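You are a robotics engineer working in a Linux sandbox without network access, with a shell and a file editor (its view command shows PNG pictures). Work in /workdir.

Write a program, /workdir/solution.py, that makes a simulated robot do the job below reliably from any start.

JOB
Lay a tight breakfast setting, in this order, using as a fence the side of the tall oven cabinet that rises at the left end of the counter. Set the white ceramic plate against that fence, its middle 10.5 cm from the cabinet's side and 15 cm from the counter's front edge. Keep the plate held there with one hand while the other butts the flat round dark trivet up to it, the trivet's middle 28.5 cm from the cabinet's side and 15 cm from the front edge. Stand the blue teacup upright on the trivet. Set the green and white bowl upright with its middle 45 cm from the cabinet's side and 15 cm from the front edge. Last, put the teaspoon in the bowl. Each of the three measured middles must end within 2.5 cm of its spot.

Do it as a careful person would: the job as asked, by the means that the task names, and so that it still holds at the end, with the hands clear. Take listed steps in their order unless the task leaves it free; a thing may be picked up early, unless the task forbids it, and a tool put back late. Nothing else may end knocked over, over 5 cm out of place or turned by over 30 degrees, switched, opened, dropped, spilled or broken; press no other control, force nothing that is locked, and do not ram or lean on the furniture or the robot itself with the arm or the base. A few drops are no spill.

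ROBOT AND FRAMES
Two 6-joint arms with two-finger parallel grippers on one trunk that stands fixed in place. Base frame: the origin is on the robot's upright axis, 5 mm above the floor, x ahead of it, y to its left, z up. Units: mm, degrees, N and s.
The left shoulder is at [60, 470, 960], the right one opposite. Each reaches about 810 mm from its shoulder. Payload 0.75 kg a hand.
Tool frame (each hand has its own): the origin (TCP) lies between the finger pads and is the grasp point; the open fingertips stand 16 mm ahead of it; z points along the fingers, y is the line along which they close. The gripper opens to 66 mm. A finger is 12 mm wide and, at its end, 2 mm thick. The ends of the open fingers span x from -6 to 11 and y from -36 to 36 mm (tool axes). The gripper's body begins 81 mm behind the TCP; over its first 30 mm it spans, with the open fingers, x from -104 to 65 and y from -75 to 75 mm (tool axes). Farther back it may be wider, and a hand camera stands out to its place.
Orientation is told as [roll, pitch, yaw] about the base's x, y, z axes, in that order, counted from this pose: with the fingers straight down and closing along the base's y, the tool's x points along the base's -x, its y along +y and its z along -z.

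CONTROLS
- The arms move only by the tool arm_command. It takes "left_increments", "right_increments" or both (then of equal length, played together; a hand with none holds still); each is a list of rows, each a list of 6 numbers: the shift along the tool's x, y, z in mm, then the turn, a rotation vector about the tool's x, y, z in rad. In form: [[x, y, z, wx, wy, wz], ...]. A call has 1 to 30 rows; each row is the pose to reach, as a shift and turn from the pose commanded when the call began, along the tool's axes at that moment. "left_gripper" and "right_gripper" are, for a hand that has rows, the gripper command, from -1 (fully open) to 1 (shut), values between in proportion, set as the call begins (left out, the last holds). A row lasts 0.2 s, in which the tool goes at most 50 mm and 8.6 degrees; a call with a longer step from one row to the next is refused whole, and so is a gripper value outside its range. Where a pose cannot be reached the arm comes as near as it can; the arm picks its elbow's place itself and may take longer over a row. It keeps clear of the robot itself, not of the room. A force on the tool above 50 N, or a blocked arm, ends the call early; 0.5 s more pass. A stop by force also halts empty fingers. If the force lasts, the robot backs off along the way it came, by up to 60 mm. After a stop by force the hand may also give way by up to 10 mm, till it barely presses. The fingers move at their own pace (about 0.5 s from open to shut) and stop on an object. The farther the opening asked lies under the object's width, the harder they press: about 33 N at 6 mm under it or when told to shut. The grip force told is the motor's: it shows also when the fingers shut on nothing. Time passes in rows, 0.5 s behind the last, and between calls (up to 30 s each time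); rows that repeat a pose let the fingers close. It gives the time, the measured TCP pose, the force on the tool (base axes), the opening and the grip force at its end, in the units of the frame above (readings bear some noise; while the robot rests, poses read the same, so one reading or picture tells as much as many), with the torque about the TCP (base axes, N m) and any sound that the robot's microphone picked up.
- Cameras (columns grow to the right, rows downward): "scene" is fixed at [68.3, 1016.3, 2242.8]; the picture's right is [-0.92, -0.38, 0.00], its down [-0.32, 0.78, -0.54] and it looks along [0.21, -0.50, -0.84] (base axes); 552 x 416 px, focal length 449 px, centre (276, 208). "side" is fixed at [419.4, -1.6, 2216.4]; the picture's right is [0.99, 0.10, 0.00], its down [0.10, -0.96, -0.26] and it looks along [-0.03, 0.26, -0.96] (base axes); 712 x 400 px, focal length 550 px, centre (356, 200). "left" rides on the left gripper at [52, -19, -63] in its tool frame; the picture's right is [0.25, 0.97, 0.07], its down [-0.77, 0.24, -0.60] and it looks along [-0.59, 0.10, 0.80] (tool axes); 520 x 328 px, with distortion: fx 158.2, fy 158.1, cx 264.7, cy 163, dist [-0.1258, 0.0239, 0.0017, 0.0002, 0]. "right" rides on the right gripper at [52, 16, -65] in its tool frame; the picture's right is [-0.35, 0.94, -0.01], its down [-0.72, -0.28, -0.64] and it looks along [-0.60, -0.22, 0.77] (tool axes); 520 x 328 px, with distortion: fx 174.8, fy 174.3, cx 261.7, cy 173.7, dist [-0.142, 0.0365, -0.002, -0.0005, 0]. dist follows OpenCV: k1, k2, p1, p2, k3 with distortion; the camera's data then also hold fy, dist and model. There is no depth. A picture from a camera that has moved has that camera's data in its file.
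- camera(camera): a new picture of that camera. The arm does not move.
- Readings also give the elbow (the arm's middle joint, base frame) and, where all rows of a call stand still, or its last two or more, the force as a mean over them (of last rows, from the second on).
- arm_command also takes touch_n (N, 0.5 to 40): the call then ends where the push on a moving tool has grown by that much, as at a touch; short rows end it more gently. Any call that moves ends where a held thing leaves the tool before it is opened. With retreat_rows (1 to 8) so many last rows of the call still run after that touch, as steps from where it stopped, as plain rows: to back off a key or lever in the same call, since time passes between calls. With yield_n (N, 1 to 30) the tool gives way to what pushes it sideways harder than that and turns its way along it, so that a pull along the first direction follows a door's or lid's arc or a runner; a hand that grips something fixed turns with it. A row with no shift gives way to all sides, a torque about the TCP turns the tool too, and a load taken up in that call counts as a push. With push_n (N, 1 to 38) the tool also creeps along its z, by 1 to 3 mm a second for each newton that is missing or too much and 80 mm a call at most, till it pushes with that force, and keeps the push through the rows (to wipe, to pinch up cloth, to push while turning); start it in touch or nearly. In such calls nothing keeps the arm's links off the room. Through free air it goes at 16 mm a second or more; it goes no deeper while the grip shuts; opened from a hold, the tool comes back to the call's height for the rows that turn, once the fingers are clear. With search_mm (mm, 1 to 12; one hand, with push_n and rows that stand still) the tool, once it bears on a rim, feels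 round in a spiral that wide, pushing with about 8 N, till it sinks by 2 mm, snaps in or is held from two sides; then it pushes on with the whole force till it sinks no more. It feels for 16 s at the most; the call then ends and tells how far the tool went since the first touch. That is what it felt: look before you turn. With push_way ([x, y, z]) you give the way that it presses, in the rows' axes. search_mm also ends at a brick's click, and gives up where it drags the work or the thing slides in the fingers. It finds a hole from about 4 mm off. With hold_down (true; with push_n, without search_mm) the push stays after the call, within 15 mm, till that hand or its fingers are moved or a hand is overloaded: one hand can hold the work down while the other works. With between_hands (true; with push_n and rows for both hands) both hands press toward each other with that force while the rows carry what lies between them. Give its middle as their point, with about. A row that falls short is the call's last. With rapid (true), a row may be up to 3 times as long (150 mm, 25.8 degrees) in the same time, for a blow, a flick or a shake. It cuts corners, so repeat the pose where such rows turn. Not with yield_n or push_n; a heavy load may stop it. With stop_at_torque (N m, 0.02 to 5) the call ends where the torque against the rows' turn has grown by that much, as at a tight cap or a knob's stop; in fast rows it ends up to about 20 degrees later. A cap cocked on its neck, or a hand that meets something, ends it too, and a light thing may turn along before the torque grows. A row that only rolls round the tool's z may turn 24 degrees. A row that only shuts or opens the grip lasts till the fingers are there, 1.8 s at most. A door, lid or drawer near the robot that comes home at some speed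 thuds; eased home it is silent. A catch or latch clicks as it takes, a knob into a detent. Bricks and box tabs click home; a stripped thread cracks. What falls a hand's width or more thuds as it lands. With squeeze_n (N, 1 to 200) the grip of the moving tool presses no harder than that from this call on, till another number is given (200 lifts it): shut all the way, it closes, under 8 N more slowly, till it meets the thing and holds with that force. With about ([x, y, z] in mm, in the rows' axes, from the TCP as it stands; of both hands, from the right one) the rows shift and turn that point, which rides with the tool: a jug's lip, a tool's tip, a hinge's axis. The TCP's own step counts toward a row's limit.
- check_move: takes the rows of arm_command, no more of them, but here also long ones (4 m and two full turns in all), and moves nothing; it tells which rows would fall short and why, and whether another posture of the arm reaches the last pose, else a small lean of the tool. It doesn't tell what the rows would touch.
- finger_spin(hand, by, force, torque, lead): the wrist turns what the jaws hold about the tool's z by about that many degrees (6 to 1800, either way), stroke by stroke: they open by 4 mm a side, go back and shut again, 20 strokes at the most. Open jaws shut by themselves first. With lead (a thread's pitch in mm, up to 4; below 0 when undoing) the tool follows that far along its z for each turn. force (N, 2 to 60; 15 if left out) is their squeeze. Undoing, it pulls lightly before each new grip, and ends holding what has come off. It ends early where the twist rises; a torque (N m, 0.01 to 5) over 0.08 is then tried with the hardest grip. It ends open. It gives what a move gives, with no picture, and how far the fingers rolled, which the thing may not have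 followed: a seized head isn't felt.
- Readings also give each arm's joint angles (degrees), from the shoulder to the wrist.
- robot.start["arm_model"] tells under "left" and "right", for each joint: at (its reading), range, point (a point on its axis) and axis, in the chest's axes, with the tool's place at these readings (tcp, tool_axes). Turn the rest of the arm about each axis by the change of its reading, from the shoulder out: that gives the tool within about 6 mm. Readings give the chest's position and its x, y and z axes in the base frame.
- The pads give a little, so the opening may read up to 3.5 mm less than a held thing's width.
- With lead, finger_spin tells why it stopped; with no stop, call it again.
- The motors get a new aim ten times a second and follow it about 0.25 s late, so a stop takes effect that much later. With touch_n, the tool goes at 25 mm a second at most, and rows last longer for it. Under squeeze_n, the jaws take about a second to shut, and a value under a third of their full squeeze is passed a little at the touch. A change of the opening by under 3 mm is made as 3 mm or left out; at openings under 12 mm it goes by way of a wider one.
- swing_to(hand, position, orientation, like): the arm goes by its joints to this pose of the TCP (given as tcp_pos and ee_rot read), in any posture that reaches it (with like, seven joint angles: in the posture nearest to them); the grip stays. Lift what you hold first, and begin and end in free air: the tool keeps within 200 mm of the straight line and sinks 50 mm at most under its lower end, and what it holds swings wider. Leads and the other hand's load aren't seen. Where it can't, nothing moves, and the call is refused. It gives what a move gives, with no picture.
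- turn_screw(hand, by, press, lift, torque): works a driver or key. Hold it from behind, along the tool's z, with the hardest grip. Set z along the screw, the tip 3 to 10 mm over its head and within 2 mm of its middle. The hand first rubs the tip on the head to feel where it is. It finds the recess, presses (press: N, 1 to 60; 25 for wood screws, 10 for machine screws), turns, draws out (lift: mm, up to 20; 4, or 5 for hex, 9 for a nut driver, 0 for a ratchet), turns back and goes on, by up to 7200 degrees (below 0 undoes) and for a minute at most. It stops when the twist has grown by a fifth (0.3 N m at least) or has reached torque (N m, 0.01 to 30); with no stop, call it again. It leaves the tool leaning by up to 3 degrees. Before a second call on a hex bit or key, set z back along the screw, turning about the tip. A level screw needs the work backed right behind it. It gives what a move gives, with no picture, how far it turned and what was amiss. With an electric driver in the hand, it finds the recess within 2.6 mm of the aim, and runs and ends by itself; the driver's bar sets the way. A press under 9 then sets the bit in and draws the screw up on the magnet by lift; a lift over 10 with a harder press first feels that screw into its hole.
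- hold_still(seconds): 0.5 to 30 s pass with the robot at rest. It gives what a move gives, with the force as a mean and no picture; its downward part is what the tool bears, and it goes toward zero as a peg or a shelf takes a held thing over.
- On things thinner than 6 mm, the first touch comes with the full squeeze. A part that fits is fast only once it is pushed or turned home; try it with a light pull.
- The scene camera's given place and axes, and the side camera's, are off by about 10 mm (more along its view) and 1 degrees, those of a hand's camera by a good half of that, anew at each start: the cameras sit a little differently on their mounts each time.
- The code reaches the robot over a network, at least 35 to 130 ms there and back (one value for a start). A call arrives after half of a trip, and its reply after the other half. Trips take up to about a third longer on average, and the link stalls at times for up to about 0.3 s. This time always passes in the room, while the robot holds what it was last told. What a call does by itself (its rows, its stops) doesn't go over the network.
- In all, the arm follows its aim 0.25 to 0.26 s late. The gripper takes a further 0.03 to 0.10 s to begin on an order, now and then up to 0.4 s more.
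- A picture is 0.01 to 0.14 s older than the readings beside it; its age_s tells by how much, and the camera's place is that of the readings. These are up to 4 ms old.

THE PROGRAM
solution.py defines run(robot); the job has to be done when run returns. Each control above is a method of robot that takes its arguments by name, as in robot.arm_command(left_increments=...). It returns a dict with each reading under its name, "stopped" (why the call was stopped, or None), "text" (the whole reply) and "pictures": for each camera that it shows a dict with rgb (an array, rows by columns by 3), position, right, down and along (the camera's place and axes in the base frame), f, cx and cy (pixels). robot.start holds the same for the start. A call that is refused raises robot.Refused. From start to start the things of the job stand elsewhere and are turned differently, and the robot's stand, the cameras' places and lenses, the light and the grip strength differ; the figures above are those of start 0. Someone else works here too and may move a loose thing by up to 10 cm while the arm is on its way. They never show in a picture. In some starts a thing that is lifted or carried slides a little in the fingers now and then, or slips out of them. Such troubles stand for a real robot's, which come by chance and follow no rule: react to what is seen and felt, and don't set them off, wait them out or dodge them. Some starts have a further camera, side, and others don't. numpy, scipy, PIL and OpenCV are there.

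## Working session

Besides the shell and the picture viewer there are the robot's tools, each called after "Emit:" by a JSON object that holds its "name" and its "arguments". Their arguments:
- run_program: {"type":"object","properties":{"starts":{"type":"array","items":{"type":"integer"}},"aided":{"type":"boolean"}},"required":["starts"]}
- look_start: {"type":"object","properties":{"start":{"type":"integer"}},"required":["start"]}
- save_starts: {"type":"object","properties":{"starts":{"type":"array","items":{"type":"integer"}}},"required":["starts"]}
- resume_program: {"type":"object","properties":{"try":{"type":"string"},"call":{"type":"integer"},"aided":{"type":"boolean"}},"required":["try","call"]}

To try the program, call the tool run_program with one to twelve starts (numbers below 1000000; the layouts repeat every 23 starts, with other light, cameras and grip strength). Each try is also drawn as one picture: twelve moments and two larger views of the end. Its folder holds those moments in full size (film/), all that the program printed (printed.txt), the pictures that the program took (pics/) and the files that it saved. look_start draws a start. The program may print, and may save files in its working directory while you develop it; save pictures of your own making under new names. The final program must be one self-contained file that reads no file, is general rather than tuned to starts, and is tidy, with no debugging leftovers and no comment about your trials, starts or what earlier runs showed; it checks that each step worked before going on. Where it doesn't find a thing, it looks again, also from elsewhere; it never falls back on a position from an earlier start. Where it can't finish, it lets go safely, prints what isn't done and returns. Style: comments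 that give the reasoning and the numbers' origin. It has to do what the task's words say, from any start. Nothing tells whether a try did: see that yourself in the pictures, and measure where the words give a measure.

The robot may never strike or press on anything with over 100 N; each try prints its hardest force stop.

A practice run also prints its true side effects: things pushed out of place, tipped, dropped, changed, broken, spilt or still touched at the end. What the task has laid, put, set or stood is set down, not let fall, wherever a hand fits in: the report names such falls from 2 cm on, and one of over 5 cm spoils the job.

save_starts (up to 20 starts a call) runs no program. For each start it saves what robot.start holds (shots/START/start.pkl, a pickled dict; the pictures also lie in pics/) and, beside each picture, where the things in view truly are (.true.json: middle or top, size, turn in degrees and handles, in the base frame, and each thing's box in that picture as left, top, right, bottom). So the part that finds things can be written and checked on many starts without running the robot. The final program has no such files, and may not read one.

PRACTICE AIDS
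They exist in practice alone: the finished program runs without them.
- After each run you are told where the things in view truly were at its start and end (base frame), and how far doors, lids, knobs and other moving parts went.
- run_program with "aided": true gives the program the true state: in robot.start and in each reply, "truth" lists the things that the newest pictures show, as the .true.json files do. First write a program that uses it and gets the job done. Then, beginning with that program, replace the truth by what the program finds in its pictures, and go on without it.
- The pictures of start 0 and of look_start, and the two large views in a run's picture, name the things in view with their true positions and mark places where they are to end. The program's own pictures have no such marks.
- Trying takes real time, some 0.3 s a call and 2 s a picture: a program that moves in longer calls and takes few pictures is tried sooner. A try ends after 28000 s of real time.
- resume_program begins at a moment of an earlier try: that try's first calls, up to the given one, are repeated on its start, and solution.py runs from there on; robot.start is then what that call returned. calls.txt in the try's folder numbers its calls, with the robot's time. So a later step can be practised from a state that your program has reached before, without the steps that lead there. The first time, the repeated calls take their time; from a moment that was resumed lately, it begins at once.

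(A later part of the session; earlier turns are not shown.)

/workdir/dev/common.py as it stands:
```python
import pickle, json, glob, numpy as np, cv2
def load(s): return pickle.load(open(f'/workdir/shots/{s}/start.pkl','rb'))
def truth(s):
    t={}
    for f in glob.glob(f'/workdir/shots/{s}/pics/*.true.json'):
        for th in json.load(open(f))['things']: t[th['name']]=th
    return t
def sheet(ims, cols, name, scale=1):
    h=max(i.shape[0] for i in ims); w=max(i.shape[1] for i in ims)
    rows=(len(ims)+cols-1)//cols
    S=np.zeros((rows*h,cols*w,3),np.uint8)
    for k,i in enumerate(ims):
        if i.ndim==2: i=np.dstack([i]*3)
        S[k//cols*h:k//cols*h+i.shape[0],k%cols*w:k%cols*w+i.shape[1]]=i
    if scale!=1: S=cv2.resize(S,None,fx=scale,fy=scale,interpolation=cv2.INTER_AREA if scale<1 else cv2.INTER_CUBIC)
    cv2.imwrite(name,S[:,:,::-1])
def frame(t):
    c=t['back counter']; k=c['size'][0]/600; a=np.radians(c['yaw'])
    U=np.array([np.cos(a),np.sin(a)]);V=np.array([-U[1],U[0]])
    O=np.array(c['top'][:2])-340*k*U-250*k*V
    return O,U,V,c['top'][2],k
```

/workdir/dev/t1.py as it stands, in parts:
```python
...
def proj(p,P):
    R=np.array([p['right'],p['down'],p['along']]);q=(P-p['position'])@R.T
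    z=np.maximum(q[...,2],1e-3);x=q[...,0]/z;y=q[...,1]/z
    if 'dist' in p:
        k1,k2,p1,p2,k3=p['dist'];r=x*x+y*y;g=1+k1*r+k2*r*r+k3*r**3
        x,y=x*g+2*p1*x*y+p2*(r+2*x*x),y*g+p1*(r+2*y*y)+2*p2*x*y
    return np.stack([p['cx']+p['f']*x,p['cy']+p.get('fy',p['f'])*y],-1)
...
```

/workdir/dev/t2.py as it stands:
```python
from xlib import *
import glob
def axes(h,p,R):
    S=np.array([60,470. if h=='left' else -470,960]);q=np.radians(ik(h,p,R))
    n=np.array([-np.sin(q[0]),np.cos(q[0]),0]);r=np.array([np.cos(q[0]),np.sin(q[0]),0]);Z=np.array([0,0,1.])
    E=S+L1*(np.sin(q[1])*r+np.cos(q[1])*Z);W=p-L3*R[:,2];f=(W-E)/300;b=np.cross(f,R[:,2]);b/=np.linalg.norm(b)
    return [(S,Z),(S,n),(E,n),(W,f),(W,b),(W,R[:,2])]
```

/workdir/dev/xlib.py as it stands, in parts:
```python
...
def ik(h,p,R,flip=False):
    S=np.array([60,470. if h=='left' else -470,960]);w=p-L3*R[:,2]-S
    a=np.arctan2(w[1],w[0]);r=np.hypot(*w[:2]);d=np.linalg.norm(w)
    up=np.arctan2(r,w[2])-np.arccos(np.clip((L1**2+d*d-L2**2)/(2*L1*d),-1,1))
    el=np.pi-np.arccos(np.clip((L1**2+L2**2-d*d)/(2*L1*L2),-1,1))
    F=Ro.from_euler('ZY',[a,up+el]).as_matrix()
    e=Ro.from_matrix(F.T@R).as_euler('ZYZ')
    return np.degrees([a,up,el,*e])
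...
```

Emit:
{"name": "run_program", "arguments": {"starts": [36], "aided": true}}

```text
start 36: the program ran to its end; ended at 84 s after 98 calls; force stops 0; side effects: none; picture: runs/008_start36/film.png
truly, at the start (base frame, mm): side plate middle [507.0, 111.0, 927.0], turned -84.0 degrees; back counter top [611.0, 81.0, 917.0], turned -84.0 degrees; round trivet middle [475.0, -80.0, 922.0], turned -84.0 degrees; teacup middle [657.0, -63.0, 948.0], turned 4.0 degrees; cereal bowl middle [467.0, -275.0, 953.0], turned 93.0 degrees; teaspoon middle [597.0, -189.0, 924.0], turned -79.0 degrees; oven temperature dial middle [310.0, 519.0, 945.0], turned to 0.0 degrees (shut 0.0, open 280.0); tissue box middle [579.0, -459.0, 976.0], turned -44.0 degrees
truly, at the end (base frame, mm): side plate middle [507.0, 111.0, 927.0], turned -84.0 degrees; back counter top [611.0, 81.0, 917.0], turned -84.0 degrees; round trivet middle [475.0, -80.0, 922.0], turned -84.0 degrees; teacup middle [657.0, -63.0, 948.0], turned 4.0 degrees; cereal bowl middle [467.0, -275.0, 953.0], turned 93.0 degrees; teaspoon middle [597.0, -189.0, 924.0], turned -79.0 degrees; canister middle [795.0, -70.0, 1014.0], turned -94.0 degrees; lid middle [795.0, -70.0, 1119.0], turned -94.0 degrees; lid middle [743.0, -242.0, 1034.0], turned -95.0 degrees; honey jar middle [743.0, -242.0, 977.0], turned -95.0 degrees; oven temperature dial middle [310.0, 519.0, 945.0], turned to 0.0 degrees (shut 0.0, open 280.0); first back drawer middle [564.0, 165.0, 770.0], slid to 0.0 (shut 0.0, open 380.0); snack jar middle [829.0, -432.0, 1022.0], turned -118.0 degrees; tissue box middle [579.0, -459.0, 976.0], turned -44.0 degrees; snack jar lid middle [829.0, -432.0, 1157.0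], turned -118.0 degrees
truly, parts that move: oven temperature dial turns from 0 (shut) to 280 (open) degrees: 0 at the start, 0 to 0 on the way, 0 at the end; second back drawer slides from 0 (shut) to 380 (open) mm: 0 at the start, 0 to 0 on the way, 0 at the end; first back drawer slides from 0 (shut) to 380 (open) mm: 0 at the start, 0 to 0 on the way, 0 at the end
```

```bash
cd /workdir/dev; python3 -c "import matplotlib" ; cat > t4.py <<'E'
from t2 import *
import cv2
M=pickle.load(open(glob.glob('../runs/008*/moves.pkl')[0],'rb'))
E=np.array([m[3][0]-m[2][0] for m in M]);Lg=np.array([ik(m[0],*m[2])-ik(m[0],*m[3]) for m in M]);Q=np.array([ik(m[0],*m[3])-ik(m[0],*m[1]) for m in M]);C=np.diff(np.array([m[2][0] for m in M]),axis=0,prepend=[M[0][2][0]])
T=np.array([[-(np.cross(m[3][0]-P,m[4])/1000+m[5])@a for P,a in axes(m[0],*m[3])] for m in M])
im=np.full((1080,1400,3),255,np.uint8)
for k,(D,s,n) in enumerate([(C,10,'cmd step xyz'),(E,5,'err xyz (grid 5)'),(Lg[:,:3],50,'lag j123 (.5)'),(Q[:,:3],25,'dq (1)'),(T[:,:3],12.5,'torque (2)'),(Lg[:,3:],50,'lag wrist')]):
    y0=90+180*k
    for g in range(-3,4): cv2.line(im,(0,y0+25*g),(1400,y0+25*g),(0,0,0) if g==0 else (220,220,220))
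    cv2.putText(im,n,(5,y0-70),0,.5,(0,0,0))
    for j,c in enumerate([(0,0,255),(0,160,0),(255,0,0)]): cv2.polylines(im,[np.c_[np.arange(len(D))*14+10,y0-np.clip(D[:,j]*s,-88,88)].astype(np.int32)],False,c,2)
cv2.imwrite('v/a.png',im)
E
python3 t4.py
```

```text
Traceback (most recent call last):
  File "<string>", line 1, in <module>
    import matplotlib
ModuleNotFoundError: No module named 'matplotlib'
```

View /workdir/dev/v/a.png

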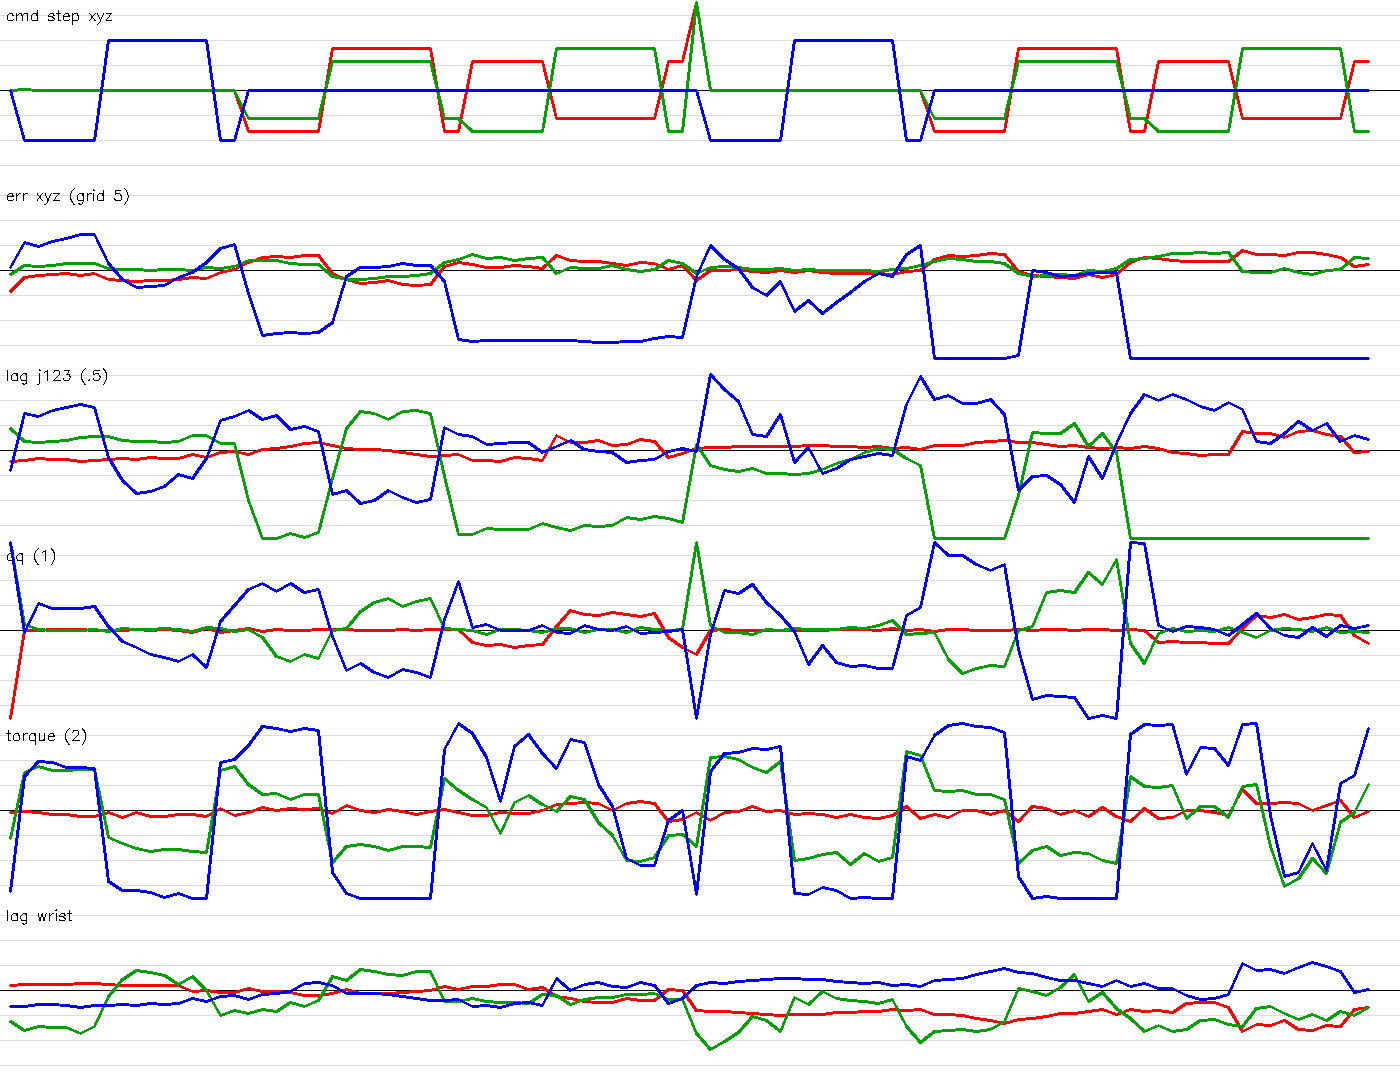

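```bash
cd /workdir/dev; cat > p0_head.py <<'E'
import itertools

import cv2
import numpy as np
from scipy import ndimage
from scipy.optimize import least_squares
from scipy.spatial.transform import Rotation

UP = np.array([0.0, 0.0, 1.0])
FINGERS_DOWN = np.diag([-1.0, 1.0, -1.0])  # tool axes at roll = pitch = yaw = 0


def unit(v):
    return np.asarray(v, float) / np.linalg.norm(v)


def heading(degrees):
    return np.array([np.cos(np.radians(degrees)), np.sin(np.radians(degrees)), 0.0])


def azimuth(v):
    return float(np.degrees(np.arctan2(v[1], v[0])))


def turn(axis, degrees):
    return Rotation.from_rotvec(unit(axis) * np.radians(degrees)).as_matrix()


def flat(v):
    return np.array([v[0], v[1], 0.0])


def pose(position, axes):
    matrix = np.eye(4)
    matrix[:3, :3], matrix[:3, 3] = axes, position
    return matrix


def shifted(matrix, by):
    return pose(matrix[:3, 3] + by, matrix[:3, :3])


def nudged(matrix, step):
    """The pose shifted by step[:3] (mm) and turned on the spot by step[3:] (degrees)."""
    spin = Rotation.from_rotvec(np.radians(step[3:])).as_matrix()
    return pose(matrix[:3, 3] + step[:3], spin @ matrix[:3, :3])


def difference(a, b):
    """The step that nudges pose b onto pose a."""
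    spin = Rotation.from_matrix(a[:3, :3] @ b[:3, :3].T).as_rotvec()
    return np.r_[a[:3, 3] - b[:3, 3], np.degrees(spin)]


def apply(matrix, points):
    return np.asarray(points) @ matrix[:3, :3].T + matrix[:3, 3]


def blur(image, sigma):
    return cv2.GaussianBlur(image, (0, 0), sigma)


def disc(radius):
    return cv2.getStructuringElement(cv2.MORPH_ELLIPSE, (2 * int(radius) + 1,) * 2)


E
cat > p1_view.py <<'E'
class Grid:
    """A level raster in the base frame: rows run along x, columns along y."""

    def __init__(self, low, high, cell):
        self.low, self.cell = np.array(low[:2], float), cell
        self.x, self.y = np.meshgrid(np.arange(low[0], high[0] + cell / 2, cell),
                                     np.arange(low[1], high[1] + cell / 2, cell), indexing="ij")
        self.shape = self.x.shape

    @classmethod
    def around(cls, middle, half, cell):
        return cls(np.asarray(middle) - half, np.asarray(middle) + half, cell)

    def points(self, z):
        return np.dstack([self.x, self.y, np.full(self.shape, z)])

    def place(self, index):
        return self.low + self.cell * np.asarray(index, float)

    def sample(self, image, points):
        index = (np.asarray(points)[..., :2] - self.low) / self.cell
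        return ndimage.map_coordinates(image, np.moveaxis(index, -1, 0), order=1, mode="nearest")


# All that lies ahead of the robot and within either arm's reach.
AHEAD = Grid((120, -900), (1000, 1100), 2.0)


class View:
    """One picture with its lens, the pose it came with (given) and the corrected one (pose)."""

    def __init__(self, name, picture):
        self.name, self.on_hand = name, name in ("left", "right")
        self.rgb = np.asarray(picture["rgb"], np.float32)
        self.focal = np.array([picture["f"], picture.get("fy", picture["f"])])
        self.centre = np.array([picture["cx"], picture["cy"]]) - 0.5  # pixel middles at integers
        self.dist = np.array(picture.get("dist", np.zeros(5)), float)
        axes = np.column_stack([picture["right"], picture["down"], picture["along"]])
        self.given = pose(picture["position"], Rotation.from_matrix(axes).as_matrix())
        self.pose = self.given.copy()
        # How far the given pose may be off (mm and degrees), from the robot's description.
        self.doubt = np.repeat([7.0, 2.5] if self.on_hand else [10.0, 0.7], 3)

    def project(self, points):
        """Pixels of base-frame points, and which of them fall in the picture."""
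        local = (points - self.pose[:3, 3]) @ self.pose[:3, :3]
        depth = np.maximum(local[..., 2], 1.0)
        x, y = local[..., 0] / depth, local[..., 1] / depth
        k1, k2, p1, p2, k3 = self.dist
        r2 = x * x + y * y
        gain = 1 + r2 * (k1 + r2 * (k2 + r2 * k3))
        pixels = np.stack([x * gain + 2 * p1 * x * y + p2 * (r2 + 2 * x * x),
                           y * gain + 2 * p2 * x * y + p1 * (r2 + 2 * y * y)], -1)
        pixels = pixels * self.focal + self.centre
        # Far off the axis the lens polynomial folds back into the picture.
        seen = (r2 < 6) & (1 + r2 * (3 * k1 + 5 * k2 * r2) > 0.2) & (local[..., 2] > 1)
        rows, columns = self.rgb.shape[:2]
        seen &= (pixels[..., 0] >= 0) & (pixels[..., 0] <= columns - 1)
        seen &= (pixels[..., 1] >= 0) & (pixels[..., 1] <= rows - 1)
        return pixels, seen

    def colours(self, points):
        """Log colours at a 2-D array of points; logs make contrast independent of the light."""
        pixels, seen = self.project(points)
        pixels = np.clip(pixels, -1, 4000).astype(np.float32)
        rgb = cv2.remap(self.rgb, pixels, None, cv2.INTER_CUBIC, borderMode=cv2.BORDER_REPLICATE)
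        return np.log(np.maximum(rgb, 0) + 12), seen  # the offset quiets the grain in black

    def rays(self, points):
        """Unit directions to base-frame points, in the camera's own axes."""
        local = (points - self.pose[:3, 3]) @ self.pose[:3, :3]
        return local / np.linalg.norm(local, axis=-1, keepdims=True)

    def grain(self, points):
        """Roughly how many mm of a level surface one pixel covers at these points."""
        offset = points - self.pose[:3, 3]
        depth = np.maximum(offset @ self.pose[:3, 2], 1.0)
        slant = np.linalg.norm(offset, axis=-1) / np.maximum(-offset[..., 2], 1.0)
        return depth * slant / self.focal[0]


def on_level(camera, rays, z):
    """Where rays (in the axes of a camera pose) meet the height z."""
    ways = rays @ camera[:3, :3].T
    return camera[:3, 3] + ways * ((z - camera[2, 3]) / np.minimum(ways[..., 2:], -1e-3))


def speckles(view, z):
    """The counter's dark specks as this view shows them on AHEAD, and a weight for each cell.

    The smaller curvature of the brightness answers to spots, but not to edges or shadows.
    """
    points = AHEAD.points(z)
    colours, seen = view.colours(points)
    grey = blur(colours.mean(2), 1.3)
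    a, b, c = (cv2.Sobel(grey, -1, *order) / 4 for order in ((2, 0), (1, 1), (0, 2)))
    spots = (a + c) / 2 - np.hypot((a - c) / 2, b)
    grain = view.grain(points)
    seen &= grain < 7  # the specks are 3 to 10 mm across
    if seen.any():
        seen &= grey > np.percentile(grey[seen], 90) - 0.8  # not the black robot or the trivet
    seen = cv2.erode(seen.astype(np.uint8), disc(4))
    return np.sqrt(np.clip(spots, 0, 0.03)) * seen, (seen / np.maximum(grain, 1.5) ** 2).astype(np.float32)


def match_patches(new, known, search, half=18):
    """Cells of two speckle images that show the same patch of counter: two arrays of indices."""
    (image, weight), (reference, known_weight) = new, known
    size = 2 * half + 1
    filled = cv2.blur(((weight > 0) & (known_weight > 0)).astype(np.float32), (size, size))
    rim = half + search
    filled[:rim] = filled[-rim:] = filled[:, :rim] = filled[:, -rim:] = 0
    stride = int(np.clip(np.sqrt((filled > 0.6).sum() / 300), 6, half))
    here, there = [], []
    for i, j in np.argwhere(filled[::stride, ::stride] > 0.6) * stride:
        patch = image[i - half:i + half + 1, j - half:j + half + 1]
        window = reference[i - rim:i + rim + 1, j - rim:j + rim + 1]
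        score = cv2.matchTemplate(window, patch, cv2.TM_CCOEFF_NORMED)
        a, b = np.unravel_index(score.argmax(), score.shape)
        if 0.42 < score[a, b] and 0 < a < 2 * search and 0 < b < 2 * search:
            fine = [(s[0] - s[2]) / (2 * (s[0] - 2 * s[1] + s[2]) - 1e-9)
                    for s in (score[a - 1:a + 2, b], score[a, b - 1:b + 2])]
            here.append((i, j))
            there.append((i + a - search + fine[0], j + b - search + fine[1]))
    return np.reshape(here, (-1, 2)).astype(float), np.reshape(there, (-1, 2))


class SpeckleMap:
    """The counter's speckle pattern, gathered from this start's pictures.

    Matching a picture to it gives the camera's true pose over the counter, and so the hand's.
    """

    def __init__(self, z):
        self.z = z
        self.clear()

    def clear(self):
        self.total, self.weight = np.zeros((2, *AHEAD.shape), np.float32)

    def add(self, view):
        image, weight = speckles(view, self.z)
        self.total += image * weight
        self.weight += weight

    def lift(self, index):
        return np.c_[AHEAD.place(index), np.full(len(index), self.z)]

    def align(self, view, search):
        """One round of matching and pose fitting; gives the number of patches that agree."""
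        known = self.total / np.maximum(self.weight, 1e-6), self.weight
        here, there = match_patches(speckles(view, self.z), known, search)
        if len(here) < 10:
            return 0
        _, agree = cv2.findHomography(here, there, cv2.RANSAC, 2.0 if search > 8 else 1.0)
        agree = agree.ravel() > 0
        if agree.sum() < 10:
            return 0
        rays, targets = view.rays(self.lift(here[agree])), self.lift(there[agree])
        weight = 1 / np.maximum(view.grain(targets), 1.0)[:, None]

        def misfit(step):
            miss = on_level(nudged(view.given, step), rays, self.z) - targets
            return np.r_[(miss[:, :2] * weight).ravel(), step / view.doubt]

        fit = least_squares(misfit, difference(view.pose, view.given), loss="soft_l1")
        view.pose = nudged(view.given, fit.x)
        return int((np.hypot(*fit.fun[:-6].reshape(-1, 2).T) < 1.5).sum())

    def locate(self, view, heights=(0,)):
        """Correct the view's pose; False if the pattern isn't recognised in it."""
        guess, best = view.pose, (0, view.pose)
        for yaw, height in itertools.product((0, 5, -5), heights):
            view.pose = nudged(guess, np.array([0, 0, height, 0, 0, yaw]))
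            count = self.align(view, 28) and self.align(view, 8) and self.align(view, 3)
            plausible = np.all(np.abs(difference(view.pose, view.given)) < 4 * view.doubt + [0, 0, 2 * max(heights), 0, 0, 0])
            if plausible and count > best[0]:
                best = count, view.pose
            if best[0] >= 50:
                break
        view.count = best[0]
        view.pose = best[1] if best[0] >= 25 else guess
        return best[0] >= 25

    def adjust(self, views):
        """Fit all poses and the counter's height together, so that their errors average out."""
        images = [speckles(view, self.z) for view in views]
        pairs = []
        for a, b in itertools.combinations(range(len(views)), 2):
            here, there = (self.lift(index) for index in match_patches(images[a], images[b], 3))
            if len(here) >= 10:
                grain = np.hypot(views[a].grain(here), views[b].grain(there))[:, None]
                pairs.append((a, b, views[a].rays(here), views[b].rays(there), grain))
        if not pairs:
            return
        mean_height = np.mean([view.pose[2, 3] for view in views]) - self.z

        def misfit(x):
            steps, z = x[:-1].reshape(-1, 6), x[-1]
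            poses = [nudged(view.given, step) for view, step in zip(views, steps)]
            # Dividing by the scale keeps the fit from shrinking the scene to shrink its misses.
            scale = (np.mean([p[2, 3] for p in poses]) - z) / mean_height
            miss = np.concatenate([(on_level(poses[a], ra, z) - on_level(poses[b], rb, z))[:, :2] / grain
                                   for a, b, ra, rb, grain in pairs]).ravel() * 2 / scale
            return np.r_[miss / (1 + miss * miss) ** 0.35, (steps / [view.doubt for view in views]).ravel()]

        start = np.r_[np.ravel([difference(view.pose, view.given) for view in views]), self.z]
        x = least_squares(misfit, start, x_scale="jac", max_nfev=40).x
        self.z = x[-1]
        self.clear()
        for view, step in zip(views, x[:-1].reshape(-1, 6)):
            view.pose = nudged(view.given, step)
            self.add(view)


def spot_trivet(view, z):
    """The trivet in one uncorrected view, as (score, place): a dark disc with light all round."""
    grid = Grid((150, -800), (850, 900), 4.0)
    colours, seen = view.colours(grid.points(z + 10))
    grey = np.where(seen, blur(colours.mean(2), 0.8), np.nan)
    pad = 32
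    padded = np.pad(grey, pad, constant_values=np.nan)

    def at(radius, degrees):
        i, j = np.round(heading(degrees)[:2] * radius / grid.cell).astype(int) + pad
        return padded[i:i + grid.shape[0], j:j + grid.shape[1]]

    best = (0.0, None)
    for radius in (66, 75, 84):  # the height is only guessed, so the size is too
        votes = [np.clip((at(radius + 13, a) - np.fmax(at(radius - 13, a), at(radius / 3, a))) / 0.6, -0.5, 1)
                 for a in range(0, 360, 15)]
        score = blur(np.nan_to_num(votes).mean(0), 1.0)
        index = np.unravel_index(score.argmax(), grid.shape)
        if score[index] > best[0]:
            best = float(score[index]), np.r_[grid.place(index), z]
    return best


E
cat >> common.py <<'E'
def lib(*files):
    g={}
    for f in files or sorted(glob.glob('/workdir/dev/p[0-9]_*.py')): exec(compile(open(f).read(),f,'exec'),g)
    return g
def surveys():
    for f in sorted(glob.glob('/workdir/runs/00[67]_*/log.pkl')):
        s=int(f.split('start')[1].split('/')[0]);yield s,pickle.load(open(f,'rb'))
np.set_printoptions(precision=1,suppress=True,linewidth=200)
E
cat > t5.py <<'E'
from common import *
globals().update(lib())
for s in range(40):
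    d=load(s);T=np.array(truth(s)['round trivet']['centre']);out=''
    for c,p in d['pictures'].items():
        sc,pl=spot_trivet(View(c,p),912);out+=f' {c} {sc:.2f}:{np.linalg.norm((pl-T)[:2]) if sc else 0:3.0f}'
    print(s,out,end=' |' if s%2==0 else '\n')
for s,L in surveys():
    T=np.array(truth(s)['round trivet']['centre']);out=''
    for tag,c,p,_ in L[4:]:
        sc,pl=spot_trivet(View(c,p),912);out+=f' {c} {sc:.2f}:{np.linalg.norm((pl-T)[:2]) if sc else 0:3.0f}'
    print(s,out)
E
time python3 t5.py
cat > t6.py <<'E'
from common import *
import time,sys
globals().update(lib())
res={}
for noside in (0,1):
  for s,L in surveys():
    t0=time.time();O,U,V,z,k=frame(truth(s))
    views=[View(c,p) for tag,c,p,_ in L[4:] if (tag=='look' or c in('scene','side')) and not(noside and c=='side')]
    hand=[v for v in views if v.on_hand]
    m=SpeckleMap(912.);first=hand[1];m.add(first);done=[first]
    todo=[v for v in views[::-1] if v is not first]
    for rnd in range(2):
      for v in list(todo):
        if m.locate(v,(0,) if v.on_hand else (0,100,-100)): m.add(v);done.append(v);todo.remove(v)
    m.adjust(done);m.adjust(done)
    print(s,f'dz {m.z-z:.1f}',[(v.name,getattr(v,'count',0)) for v in views],f'{time.time()-t0:.1f}s',*[difference(v.pose,v.given) for v in hand if not noside])
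    res[s,noside]=(m.z,[v.pose if v in done else None for v in views])
pickle.dump(res,open('reg.pkl','wb'))
E
time python3 t6.py
```

```text
0  scene 0.90: 16 right 0.56:664 left 0.93: 23 side 1.00: 11 |1  scene 1.00: 33 right 0.71: 17 left 0.44:796 side 1.00: 11
2  scene 0.80: 20 right 0.79: 15 left 0.53:707 side 1.00: 11 |3  scene 1.00: 26 right 0.91: 14 left 0.55:579 side 0.88:  9
4  scene 0.99:  9 right 0.77:  1 left 0.59:489 side 1.00: 27 |5  scene 1.00:  9 right 0.57:644 left 1.00: 11 side 0.90:  9
6  scene 0.67:224 right 0.80: 26 left 0.67: 24 side 0.72:  4 |7  scene 1.00:  6 right 0.68: 20 left 0.66: 14 side 1.00:  4
8  scene 1.00:  6 right 0.72: 31 left 0.57:859 side 0.82: 20 |9  scene 1.00: 11 right 0.74: 20 left 0.70:778 side 1.00:  6
10  scene 0.99: 39 right 0.80: 17 left 0.64:492 side 1.00: 12 |11  scene 0.80: 16 right 0.85: 11 left 0.69: 22 side 0.93:  2
12  scene 1.00: 16 right 0.82: 22 left 0.49:726 side 0.86: 10 |13  scene 0.91:  9 right 0.70: 17 left 0.65:225 side 1.00: 16
14  scene 0.88: 38 right 0.57:621 left 0.73: 26 side 1.00: 11 |15  scene 0.99: 26 right 0.86: 33 left 0.52:713 side 1.00: 10
16  scene 0.71: 12 right 0.53:657 left 0.99: 10 side 1.00: 15 |17  scene 0.78:408 right 0.50:685 left 1.00: 22 side 0.87: 13
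18  scene 1.00: 31 right 0.74:437 left 0.98: 73 side 1.00: 13 |19  scene 0.99: 27 right 0.84: 13 left 0.54:831 side 0.87: 18
20  scene 1.00: 10 right 0.76:  6 left 0.71:106 side 1.00: 12 |21  scene 1.00: 10 right 0.77: 31 left 0.64:578 side 1.00: 13
22  scene 1.00: 36 right 0.82: 33 left 0.71:926 side 1.00: 13 |23  scene 0.99: 23 right 0.57:622 left 0.99: 23 side 0.83: 19
24  scene 0.99: 13 right 0.68: 42 left 0.56:524 side 1.00: 10 |25  scene 1.00: 12 right 0.74: 15 left 0.56:570 side 1.00: 16
26  scene 0.93: 28 right 0.90: 21 left 0.47:830 side 1.00:  5 |27  scene 1.00: 20 right 0.81: 11 left 0.62:469 side 1.00:  3
28  scene 1.00:  6 right 0.51:661 left 0.96:  6 side 0.90: 22 |29  scene 0.78:330 right 0.95: 70 left 0.80: 11 side 0.93:  9
30  scene 1.00: 16 right 0.74: 25 left 0.57:734 side 1.00: 13 |31  scene 0.80:243 right 0.69: 27 left 0.58:803 side 1.00: 13
32  scene 1.00: 16 right 0.77: 25 left 0.71: 12 side 0.99: 17 |33  scene 0.77: 51 right 0.81: 21 left 0.49:963 side 1.00: 14
34  scene 1.00:  8 right 0.74:  7 left 0.62:502 side 1.00: 20 |35  scene 0.94:  6 right 0.99: 15 left 0.56:671 side 1.00: 27
36  scene 0.83: 28 right 0.69: 17 left 0.67: 44 side 1.00: 13 |37  scene 0.73: 28 right 0.50:680 left 0.74: 25 side 1.00: 27
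38  scene 1.00: 24 right 0.78: 33 left 0.46:558 side 0.97:  8 |39  scene 0.76: 25 right 0.52:727 left 0.89: 22 side 1.00: 17
0  scene 1.00: 13 side 1.00: 12 left 0.97: 20 right 0.86:237 left 0.66: 53 left 0.91: 21 left 1.00:  8
19  scene 0.75:113 side 1.00: 14 left 0.97: 74 right 1.00: 16 left 0.58:566 right 0.70: 13 right 0.62:407
33  scene 0.99: 48 side 1.00: 14 left 1.00: 21 right 0.87: 32 left 0.65: 53 right 0.98: 12 right 0.75: 19
11  scene 1.00: 21 side 1.00:  7 left 1.00: 30 right 1.00: 11 left 1.00: 33 left 0.94: 18 right 0.67:  4
13  scene 0.91:  9 side 1.00: 16 left 1.00: 35 right 0.99: 23 left 0.62:536 left 0.63:326 right 0.82: 13
14  scene 0.97: 29 side 1.00: 11 left 0.84:  8 right 0.94: 44 left 0.84: 41 left 0.99: 21 left 0.99: 13
16  scene 0.91: 22 side 1.00: 11 left 0.86: 20 right 0.98: 46 left 0.78:  9 left 0.94:  3 left 0.92: 17
18  scene 1.00: 31 side 1.00: 13 left 1.00: 23 right 0.82:  8 left 0.85: 29 left 0.68: 20 right 0.69: 15
2  scene 1.00: 15 side 1.00: 11 left 0.99: 63 right 1.00: 11 left 0.63:540 right 0.97: 12 right 0.60: 16
35  scene 0.66:210 side 1.00: 29 left 1.00: 53 right 0.85: 27 left 0.63:486 right 0.98: 20 right 0.90: 10
4  scene 0.99:  9 side 1.00: 27 left 1.00: 22 right 0.84:  5 left 0.60:229 right 0.66: 19 right 0.58: 13
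5  scene 1.00:  9 side 1.00:  6 left 1.00: 19 right 1.00: 19 left 0.67: 27 left 0.96: 17 left 0.99: 15
6  scene 0.66:224 side 1.00:  8 left 1.00: 39 right 1.00: 40 left 0.63:548 left 0.63:393 right 0.95: 23
7  scene 1.00:  6 side 1.00:  0 left 1.00: 14 right 1.00: 49 left 0.58:524 left 0.65: 14 right 0.62:  4
8  scene 1.00:  6 side 1.00: 17 left 1.00: 31 right 1.00: 45 left 0.64:  5 left 0.67: 21 right 0.86: 17
0 dz 0.9 [('scene', 80), ('side', 80), ('left', 123), ('left', 0), ('left', 127)] 9.0s [-3.8 -0.2  3.   4.5  0.   0.3] [-0.4 -1.8  0.2  3.7 -2.5  0.3] [ 0.4 -5.4 -1.5  1.8 -4.   0.5]
19 dz 16.3 [('scene', 0), ('side', 0), ('left', 0), ('right', 0), ('right', 95)] 11.2s [0. 0. 0. 0. 0. 0.] [ 3.5  0.3  2.1 -1.7 -2.9  0.4] [-3.5 -0.3 -2.1 -1.9 -1.9  1.1]
33 dz -1.8 [('scene', 0), ('side', 0), ('left', 191), ('right', 0), ('right', 126)] 9.7s [-5.3 -0.   4.9 -1.6  2.7  1.2] [ 2.  -1.7 -1.4  1.3  1.  -2. ] [ 3.2  1.7 -3.5  1.  -0.1 -2.5]
11 dz -1.3 [('scene', 80), ('side', 66), ('left', 133), ('left', 0), ('right', 57)] 9.7s [-1.5 -0.9  0.8 -2.6  1.6 -1. ] [-0.   2.1  2.9 -1.9  1.6 -1.4] [ 3.5 -3.8 -2.2  0.6  0.1 -0.7]
13 dz 2.0 [('scene', 97), ('side', 50), ('left', 137), ('left', 0), ('right', 66)] 5.8s [-2.6 -3.6 -6.   2.2 -3.3 -1.6] [-3.5 -4.2 -3.2  2.2 -4.1 -1.4] [ 4.9  3.9  7.2  1.7 -0.1 -1. ]
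14 dz -4.0 [('scene', 0), ('side', 0), ('left', 132), ('left', 0), ('left', 86)] 11.9s [ 5.5  1.1  0.  -1.2 -1.1  1.9] [ 0.5 -1.1 -0.1 -1.9 -0.4  1.8] [-6.  -0.   0.1 -2.3  0.3  1.5]
16 dz -3.3 [('scene', 0), ('side', 0), ('left', 237), ('left', 0), ('left', 177)] 10.6s [ 6.1  0.9 -0.4 -0.2  0.1  1.9] [ 0.3 -0.6 -0.4 -0.4  0.2  1.9] [-6.5 -0.4  0.8 -0.5  0.2  1.9]
18 dz 5.9 [('scene', 0), ('side', 37), ('left', 172), ('left', 0), ('right', 114)] 9.8s [ 0.1  0.8 -1.9 -3.2  1.3 -0.3] [ 1.9  1.9  1.  -2.6  1.5 -0.3] [-1.1 -2.3  1.4 -0.2  1.4  2.6]
2 dz 0.5 [('scene', 0), ('side', 0), ('left', 263), ('right', 0), ('right', 77)] 15.1s [-2.9 -0.3 -1.4  1.4  2.1 -1.9] [ 1.1 -0.3  1.7  1.3  0.7  0.1] [ 1.8  0.6 -0.3  0.9 -0.1 -0.2]
35 dz -2.9 [('scene', 132), ('side', 185), ('left', 180), ('right', 0), ('right', 132)] 9.4s [  5.4   6.4 -13.    1.7  -0.6  -2.2] [-3.8 -5.3  6.2 -1.5  0.4 -1.8] [-2.9 -4.8  7.8 -1.1  1.1 -1.7]
4 dz 4.9 [('scene', 0), ('side', 29), ('left', 224), ('right', 0), ('right', 60)] 11.1s [ 3.1 -1.6  0.9 -0.4  1.3 -1.4] [-2.  -1.9 -2.4 -2.5 -0.4  2.5] [-1.4 -0.9  1.5 -1.4  1.   2.7]
5 dz -16.8 [('scene', 0), ('side', 0), ('left', 197), ('left', 0), ('left', 201)] 12.1s [1.9 0.1 1.2 0.8 0.6 0.6] [ 0.4  0.1  0.   0.8 -0.2  0.7] [-2.3 -0.3 -1.2  0.3 -0.9  0.7]
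6 dz 13.7 [('scene', 0), ('side', 0), ('left', 254), ('left', 0), ('right', 22)] 12.1s [-8.  -3.2  0.2 -0.2  0.  -1.8] [ 8.   3.2 -0.2  0.   0.2 -1.8] [0. 0. 0. 0. 0. 0.]
7 dz 6.1 [('scene', 104), ('side', 232), ('left', 185), ('left', 0), ('right', 167)] 11.3s [ 0.3  0.5 -2.4  2.8 -1.1 -1. ] [ 0.1 -2.3 -3.2  2.5 -1.5 -0.5] [-4.4  4.1  4.1 -1.6 -3.5  4.6]
8 dz -5.6 [('scene', 0), ('side', 0), ('left', 230), ('left', 0), ('right', 160)] 11.5s [ 2.7  2.7 -1.3  0.1 -0.2  1.9] [ 1.1 -4.8 -3.4 -1.2  1.1  1.7] [-3.7  2.   4.7  0.5 -2.9 -0.7]
0 dz 2.2 [('scene', 36), ('left', 123), ('left', 0), ('left', 80)] 7.8s
19 dz 16.3 [('scene', 0), ('left', 0), ('right', 0), ('right', 95)] 6.8s
33 dz -1.8 [('scene', 0), ('left', 191), ('right', 0), ('right', 126)] 5.7s
11 dz 1.1 [('scene', 80), ('left', 133), ('left', 0), ('right', 57)] 4.0s
13 dz 0.5 [('scene', 41), ('left', 137), ('left', 0), ('right', 66)] 5.5s
14 dz -4.0 [('scene', 0), ('left', 132), ('left', 0), ('left', 86)] 6.1s
16 dz -3.3 [('scene', 0), ('left', 237), ('left', 0), ('left', 177)] 4.9s
18 dz 7.5 [('scene', 0), ('left', 172), ('left', 0), ('right', 114)] 4.7s
2 dz 0.5 [('scene', 0), ('left', 263), ('right', 0), ('right', 77)] 7.1s
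35 dz -3.1 [('scene', 132), ('left', 180), ('right', 0), ('right', 132)] 3.4s
4 dz 9.8 [('scene', 0), ('left', 0), ('right', 0), ('right', 60)] 6.0s
5 dz -16.8 [('scene', 0), ('left', 197), ('left', 0), ('left', 201)] 4.5s
6 dz 13.7 [('scene', 0), ('left', 254), ('left', 0), ('right', 22)] 5.7s
7 dz 6.8 [('scene', 104), ('left', 185), ('left', 0), ('right', 167)] 4.4s
8 dz -5.6 [('scene', 0), ('left', 230), ('left', 0), ('right', 160)] 5.4s
real	0m13.246s
user	0m9.419s
sys	0m3.283s

real	4m3.291s
user	3m42.509s
sys	0m30.704s
```

```bash
cd /workdir/dev; cat > t7.py <<'E'
from common import *
globals().update(lib())
ims=[]
for s,L in surveys():
    if s not in(19,14,33): continue
    O,U,V,z,k=frame(truth(s))
    views=[View(c,p) for tag,c,p,_ in L[4:] if (tag=='look' or c in('scene','side'))]
    i,j=((O-AHEAD.low)/2).astype(int)
    for v in [views[0],views[1],views[3]]:
        im,w=speckles(v,z)
        a=im[i-30:i+270,j-460:j+40][::-1,::-1]
        ims.append(np.clip((a-a.min())/(a.max()-a.min())*255,0,255).astype(np.uint8))
sheet(ims,3,'v/a.png')
E
python3 t7.py
```

```text
(no output)
```

View /workdir/dev/v/a.png

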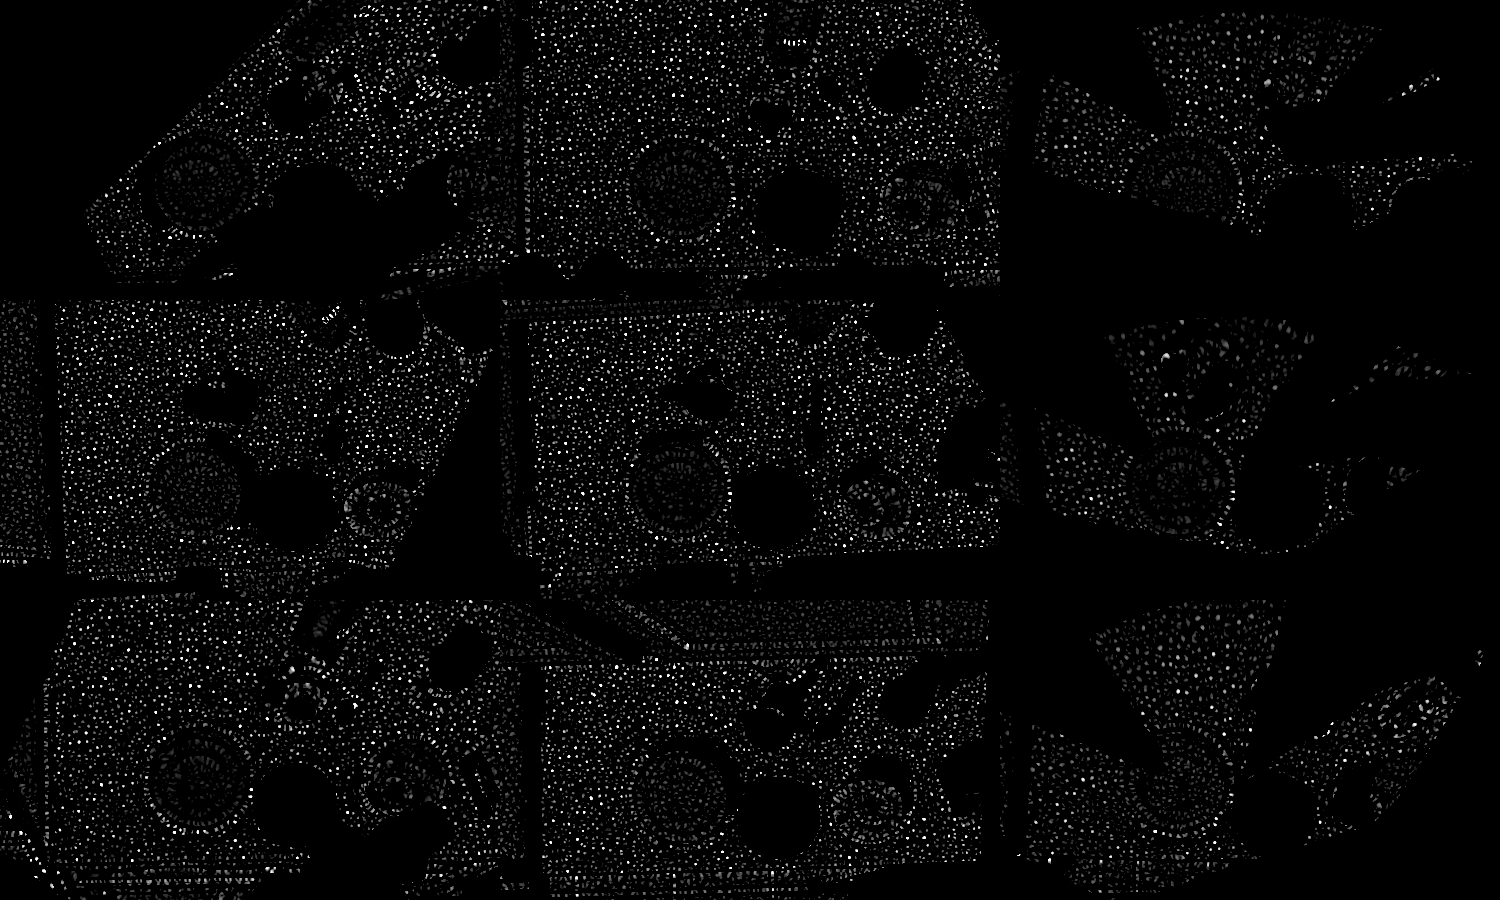

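```bash
cd /workdir/dev; python3 - <<'E'
s=open('p1_view.py').read()
s=s.replace("blur(colours.mean(2), 1.3)","blur(colours.mean(2), 1.7)").replace("np.sqrt(np.clip(spots, 0, 0.03)) * seen","np.clip(spots, 0, 0.02) * seen")
open('p1_view.py','w').write(s)
E
cat > t8.py <<'E'
from common import *
G=lib();globals().update(G)
data=[]
for s,L in surveys():
    O,U,V,z,k=frame(truth(s))
    views=[View(c,p) for tag,c,p,_ in L[4:] if (tag=='look' or c in('scene','side'))]
    m=SpeckleMap(z);m.add(views[1]);done=[views[1]]
    for v in views[2:]+views[:1]:
        if m.locate(v): m.add(v);done.append(v)
    m.adjust(done)
    print(s,f'dz {m.z-z:.1f}',[(v.name,getattr(v,'count',0)) for v in views],*[difference(v.pose,v.given) for v in views[2:]])
    data.append((s,m.z,[v.pose for v in views]))
pickle.dump(data,open('reg.pkl','wb'))
E
time python3 t8.py
cat > t9.py <<'E'
from common import *
G=lib();globals().update(G)
reg={s:(z,p) for s,z,p in pickle.load(open('reg.pkl','rb'))}
pairs=[]
for s,L in surveys():
    z,P=reg[s];O,U,V,_,k=frame(truth(s))
    views=[View(c,p) for tag,c,p,_ in L[4:] if (tag=='look' or c in('scene','side'))]
    for v,p in zip(views,P): v.pose=p
    def R(v):
        c,seen=v.colours(AHEAD.points(z));return c.mean(2),speckles(v,z)[1],v.grain(AHEAD.points(z))
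    for a,b in((3,0),(4,1),(4,3)):
        v=views[a];true=v.pose;v.pose=nudged(true,np.array([0,0,12,2,2,3.]));A=R(v);wrong=v.pose;v.pose=true
        pairs.append((A,R(views[b]),true,wrong,z))
def hess(g,s):
    g=blur(g,s);a,b,c=(cv2.Sobel(g,-1,*o)/4 for o in((2,0),(1,1),(0,2)));return ((a+c)/2-np.hypot((a-c)/2,b))*s*s
def bh(g,s,r):
    g=blur(g,s);return cv2.morphologyEx(g,cv2.MORPH_CLOSE,disc(r))-g
def med(g,s,r):
    g=blur(g,s);u=np.clip((g-3.9)*150,0,255).astype(np.uint8);return cv2.medianBlur(u,r).astype(np.float32)/150+3.9-g
def nz(f,w,cl):
    m=(w>0).astype(np.float32);f=np.clip(f,0,cl);mean=blur(f*m,8)/np.maximum(blur(m,8),1e-3);return (f-mean)*m
F={'h1.7':lambda g,w:np.clip(hess(g,1.7),0,.06)*(w>0),'h1.7z':lambda g,w:nz(hess(g,1.7),w,.06),'h1.7zc':lambda g,w:nz(hess(g,1.7),w,.025),'h2.2z':lambda g,w:nz(hess(g,2.2),w,.025),'h2.8z':lambda g,w:nz(hess(g,2.8),w,.02),
'h1.7b':lambda g,w:blur(nz(hess(g,1.7),w,.04),1.2),'h2o':lambda g,w:nz(hess(g,2)+.005,w,.035),'bh':lambda g,w:nz(bh(g,1.3,5),w,.1),'med':lambda g,w:nz(med(g,1.3,13),w,.1)}
for n,f in F.items():
  for half in (14,20):
    out=[];bad=[]
    for A,B,true,wrong,z in pairs:
        h,t=match_patches((f(A[0],A[1]).astype(np.float32),A[1]),(f(B[0],B[1]).astype(np.float32),B[1]),28,half)
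        m=SpeckleMap(z);p=on_level(true,(m.lift(h)-wrong[:3,3])@wrong[:3,:3],z);ok=np.linalg.norm(p-m.lift(t),axis=1)<5
        out.append(ok.sum());bad.append((~ok).sum())
    print(n,half,np.sort(out)[:8],np.median(out),'bad',np.median(bad))
E
time python3 t9.py
```

```text
0 dz 0.9 [('scene', 139), ('side', 0), ('left', 296), ('left', 222), ('left', 173)] [-3.9  0.1  3.3  4.6  0.   0.3] [-0.5 -1.6  0.2  3.8 -2.5  0.3] [ 0.5 -5.  -1.4  1.8 -4.   0.5]
19 dz 4.6 [('scene', 147), ('side', 0), ('left', 222), ('right', 224), ('right', 154)] [-6.   1.4  8.3  2.5  1.2 -0.2] [ 1.6  4.8 -4.7 -1.6 -3.1  2. ] [ 0.4 -0.6 -8.5 -1.8 -2.1  2.7]
33 dz -5.7 [('scene', 222), ('side', 0), ('left', 270), ('right', 197), ('right', 214)] [-6.1  3.9  4.1 -1.8  2.7  1.2] [ 2.  -1.2 -1.2  1.2  1.2 -1.9] [ 4.4 -1.8 -2.2  0.9  0.1 -2.3]
11 dz -1.2 [('scene', 190), ('side', 0), ('left', 190), ('left', 141), ('right', 107)] [-1.6 -0.6  0.9 -2.6  1.6 -1. ] [-0.3  2.6  2.9 -1.9  1.5 -1.4] [ 3.4 -3.4 -2.   0.6  0.2 -0.7]
13 dz 2.3 [('scene', 169), ('side', 0), ('left', 216), ('left', 200), ('right', 123)] [-2.1 -3.6 -6.   2.3 -3.4 -1.5] [-3.4 -4.3 -3.4  2.2 -4.3 -1.4] [ 5.4  4.3  7.4  1.7 -0.1 -1.1]
14 dz -5.5 [('scene', 202), ('side', 0), ('left', 209), ('left', 178), ('left', 142)] [-1.5  0.9 -0.3 -1.3 -1.2  3. ] [-2.4 -1.8  0.7 -2.1 -0.4  2.9] [-3.9 -3.6  1.7 -2.3  0.5  2.6]
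16 dz -4.0 [('scene', 191), ('side', 0), ('left', 215), ('left', 194), ('left', 176)] [-1.   0.2 -0.3 -0.3  0.1  3.7] [-1.  -0.6 -0.2 -0.4  0.2  3.7] [-0.8 -1.4  1.3 -0.5  0.3  3.7]
18 dz 1.3 [('scene', 175), ('side', 0), ('left', 252), ('left', 195), ('right', 139)] [-1.6  0.7 -3.  -3.2  1.3  0.1] [ 1.5 -0.6 -0.1 -2.6  1.5  0.1] [ 1.  -8.4  1.1 -0.2  1.5  2.9]
2 dz -1.5 [('scene', 202), ('side', 0), ('left', 212), ('right', 190), ('right', 155)] [-2.4  1.6  1.5  1.6  2.4 -2.4] [ 0.8 -1.7  1.5  1.7  0.8 -0.4] [ 0.9 -1.9 -2.   1.4  0.2 -0.7]
35 dz -2.9 [('scene', 248), ('side', 0), ('left', 281), ('right', 236), ('right', 174)] [  5.5   6.2 -13.2   1.6  -0.6  -2.3] [-3.7 -5.4  6.2 -1.5  0.4 -1.8] [-2.7 -5.2  8.1 -1.1  1.2 -1.7]
4 dz 1.7 [('scene', 201), ('side', 0), ('left', 244), ('right', 214), ('right', 129)] [ 2.2  0.4  1.1 -0.3  1.3 -1.7] [-3.  -2.2 -2.2 -2.5 -0.3  2.1] [-3.  -4.4  2.5 -1.3  1.2  2.4]
5 dz -17.0 [('scene', 154), ('side', 0), ('left', 202), ('left', 192), ('left', 218)] [-4.9 -0.6  1.4  0.9  0.6  1.4] [-4.1 -0.1 -0.1  0.8 -0.3  1.4] [-4.  -0.4 -1.3  0.3 -1.   1.5]
6 dz 8.0 [('scene', 189), ('side', 0), ('left', 252), ('left', 224), ('right', 205)] [-3.6  0.7 -7.8 -0.1  0.  -6.2] [-1.9  4.3 -8.6  0.1  0.1 -6.4] [-0.3 -6.  14.   3.2  3.3  1.8]
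7 dz 6.3 [('scene', 268), ('side', 0), ('left', 270), ('left', 217), ('right', 178)] [ 0.3  0.1 -2.6  2.8 -1.2 -1. ] [ 0.3 -2.3 -3.2  2.5 -1.5 -0.5] [-4.2  4.2  4.3 -1.6 -3.5  4.6]
8 dz 1.7 [('scene', 177), ('side', 0), ('left', 202), ('left', 246), ('right', 149)] [ 0.9 -4.3 -3.8  0.1 -0.3  2.7] [ 0.8 -5.  -3.9 -1.3  1.1  2.5] [-1.8 10.5  3.4  0.4 -2.9  0. ]
h1.7 14 [55 55 56 61 63 64 64 67] 104.0 bad 146.0
h1.7 20 [46 50 53 55 62 65 74 79] 111.0 bad 63.0
h1.7z 14 [54 59 61 62 64 66 70 70] 105.0 bad 136.0
h1.7z 20 [47 55 56 56 61 64 77 80] 112.0 bad 55.0
h1.7zc 14 [55 56 63 65 66 67 71 73] 108.0 bad 110.0
h1.7zc 20 [49 56 57 58 63 64 65 68] 99.0 bad 26.0
h2.2z 14 [44 47 54 55 55 62 63 65] 101.0 bad 168.0
h2.2z 20 [44 49 58 60 63 68 71 72] 100.0 bad 64.0
h2.8z 14 [35 36 39 40 40 40 42 50] 80.0 bad 196.0
h2.8z 20 [37 41 41 46 50 51 52 54] 86.0 bad 112.0
h1.7b 14 [60 60 63 65 65 66 72 73] 106.0 bad 171.0
h1.7b 20 [58 60 60 70 72 73 84 84] 120.0 bad 91.0
h2o 14 [52 63 70 77 80 80 81 82] 113.0 bad 84.0
h2o 20 [55 57 59 70 72 74 75 76] 105.0 bad 17.0
bh 14 [37 51 52 53 57 62 63 64] 102.0 bad 127.0
bh 20 [27 36 39 43 49 56 66 67] 97.0 bad 64.0
med 14 [46 47 49 54 60 61 64 67] 105.0 bad 126.0
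med 20 [34 39 40 45 54 63 65 69] 106.0 bad 61.0
real	1m0.956s
user	0m57.474s
sys	0m5.485s

real	1m13.094s
user	1m9.946s
sys	0m2.536s
```

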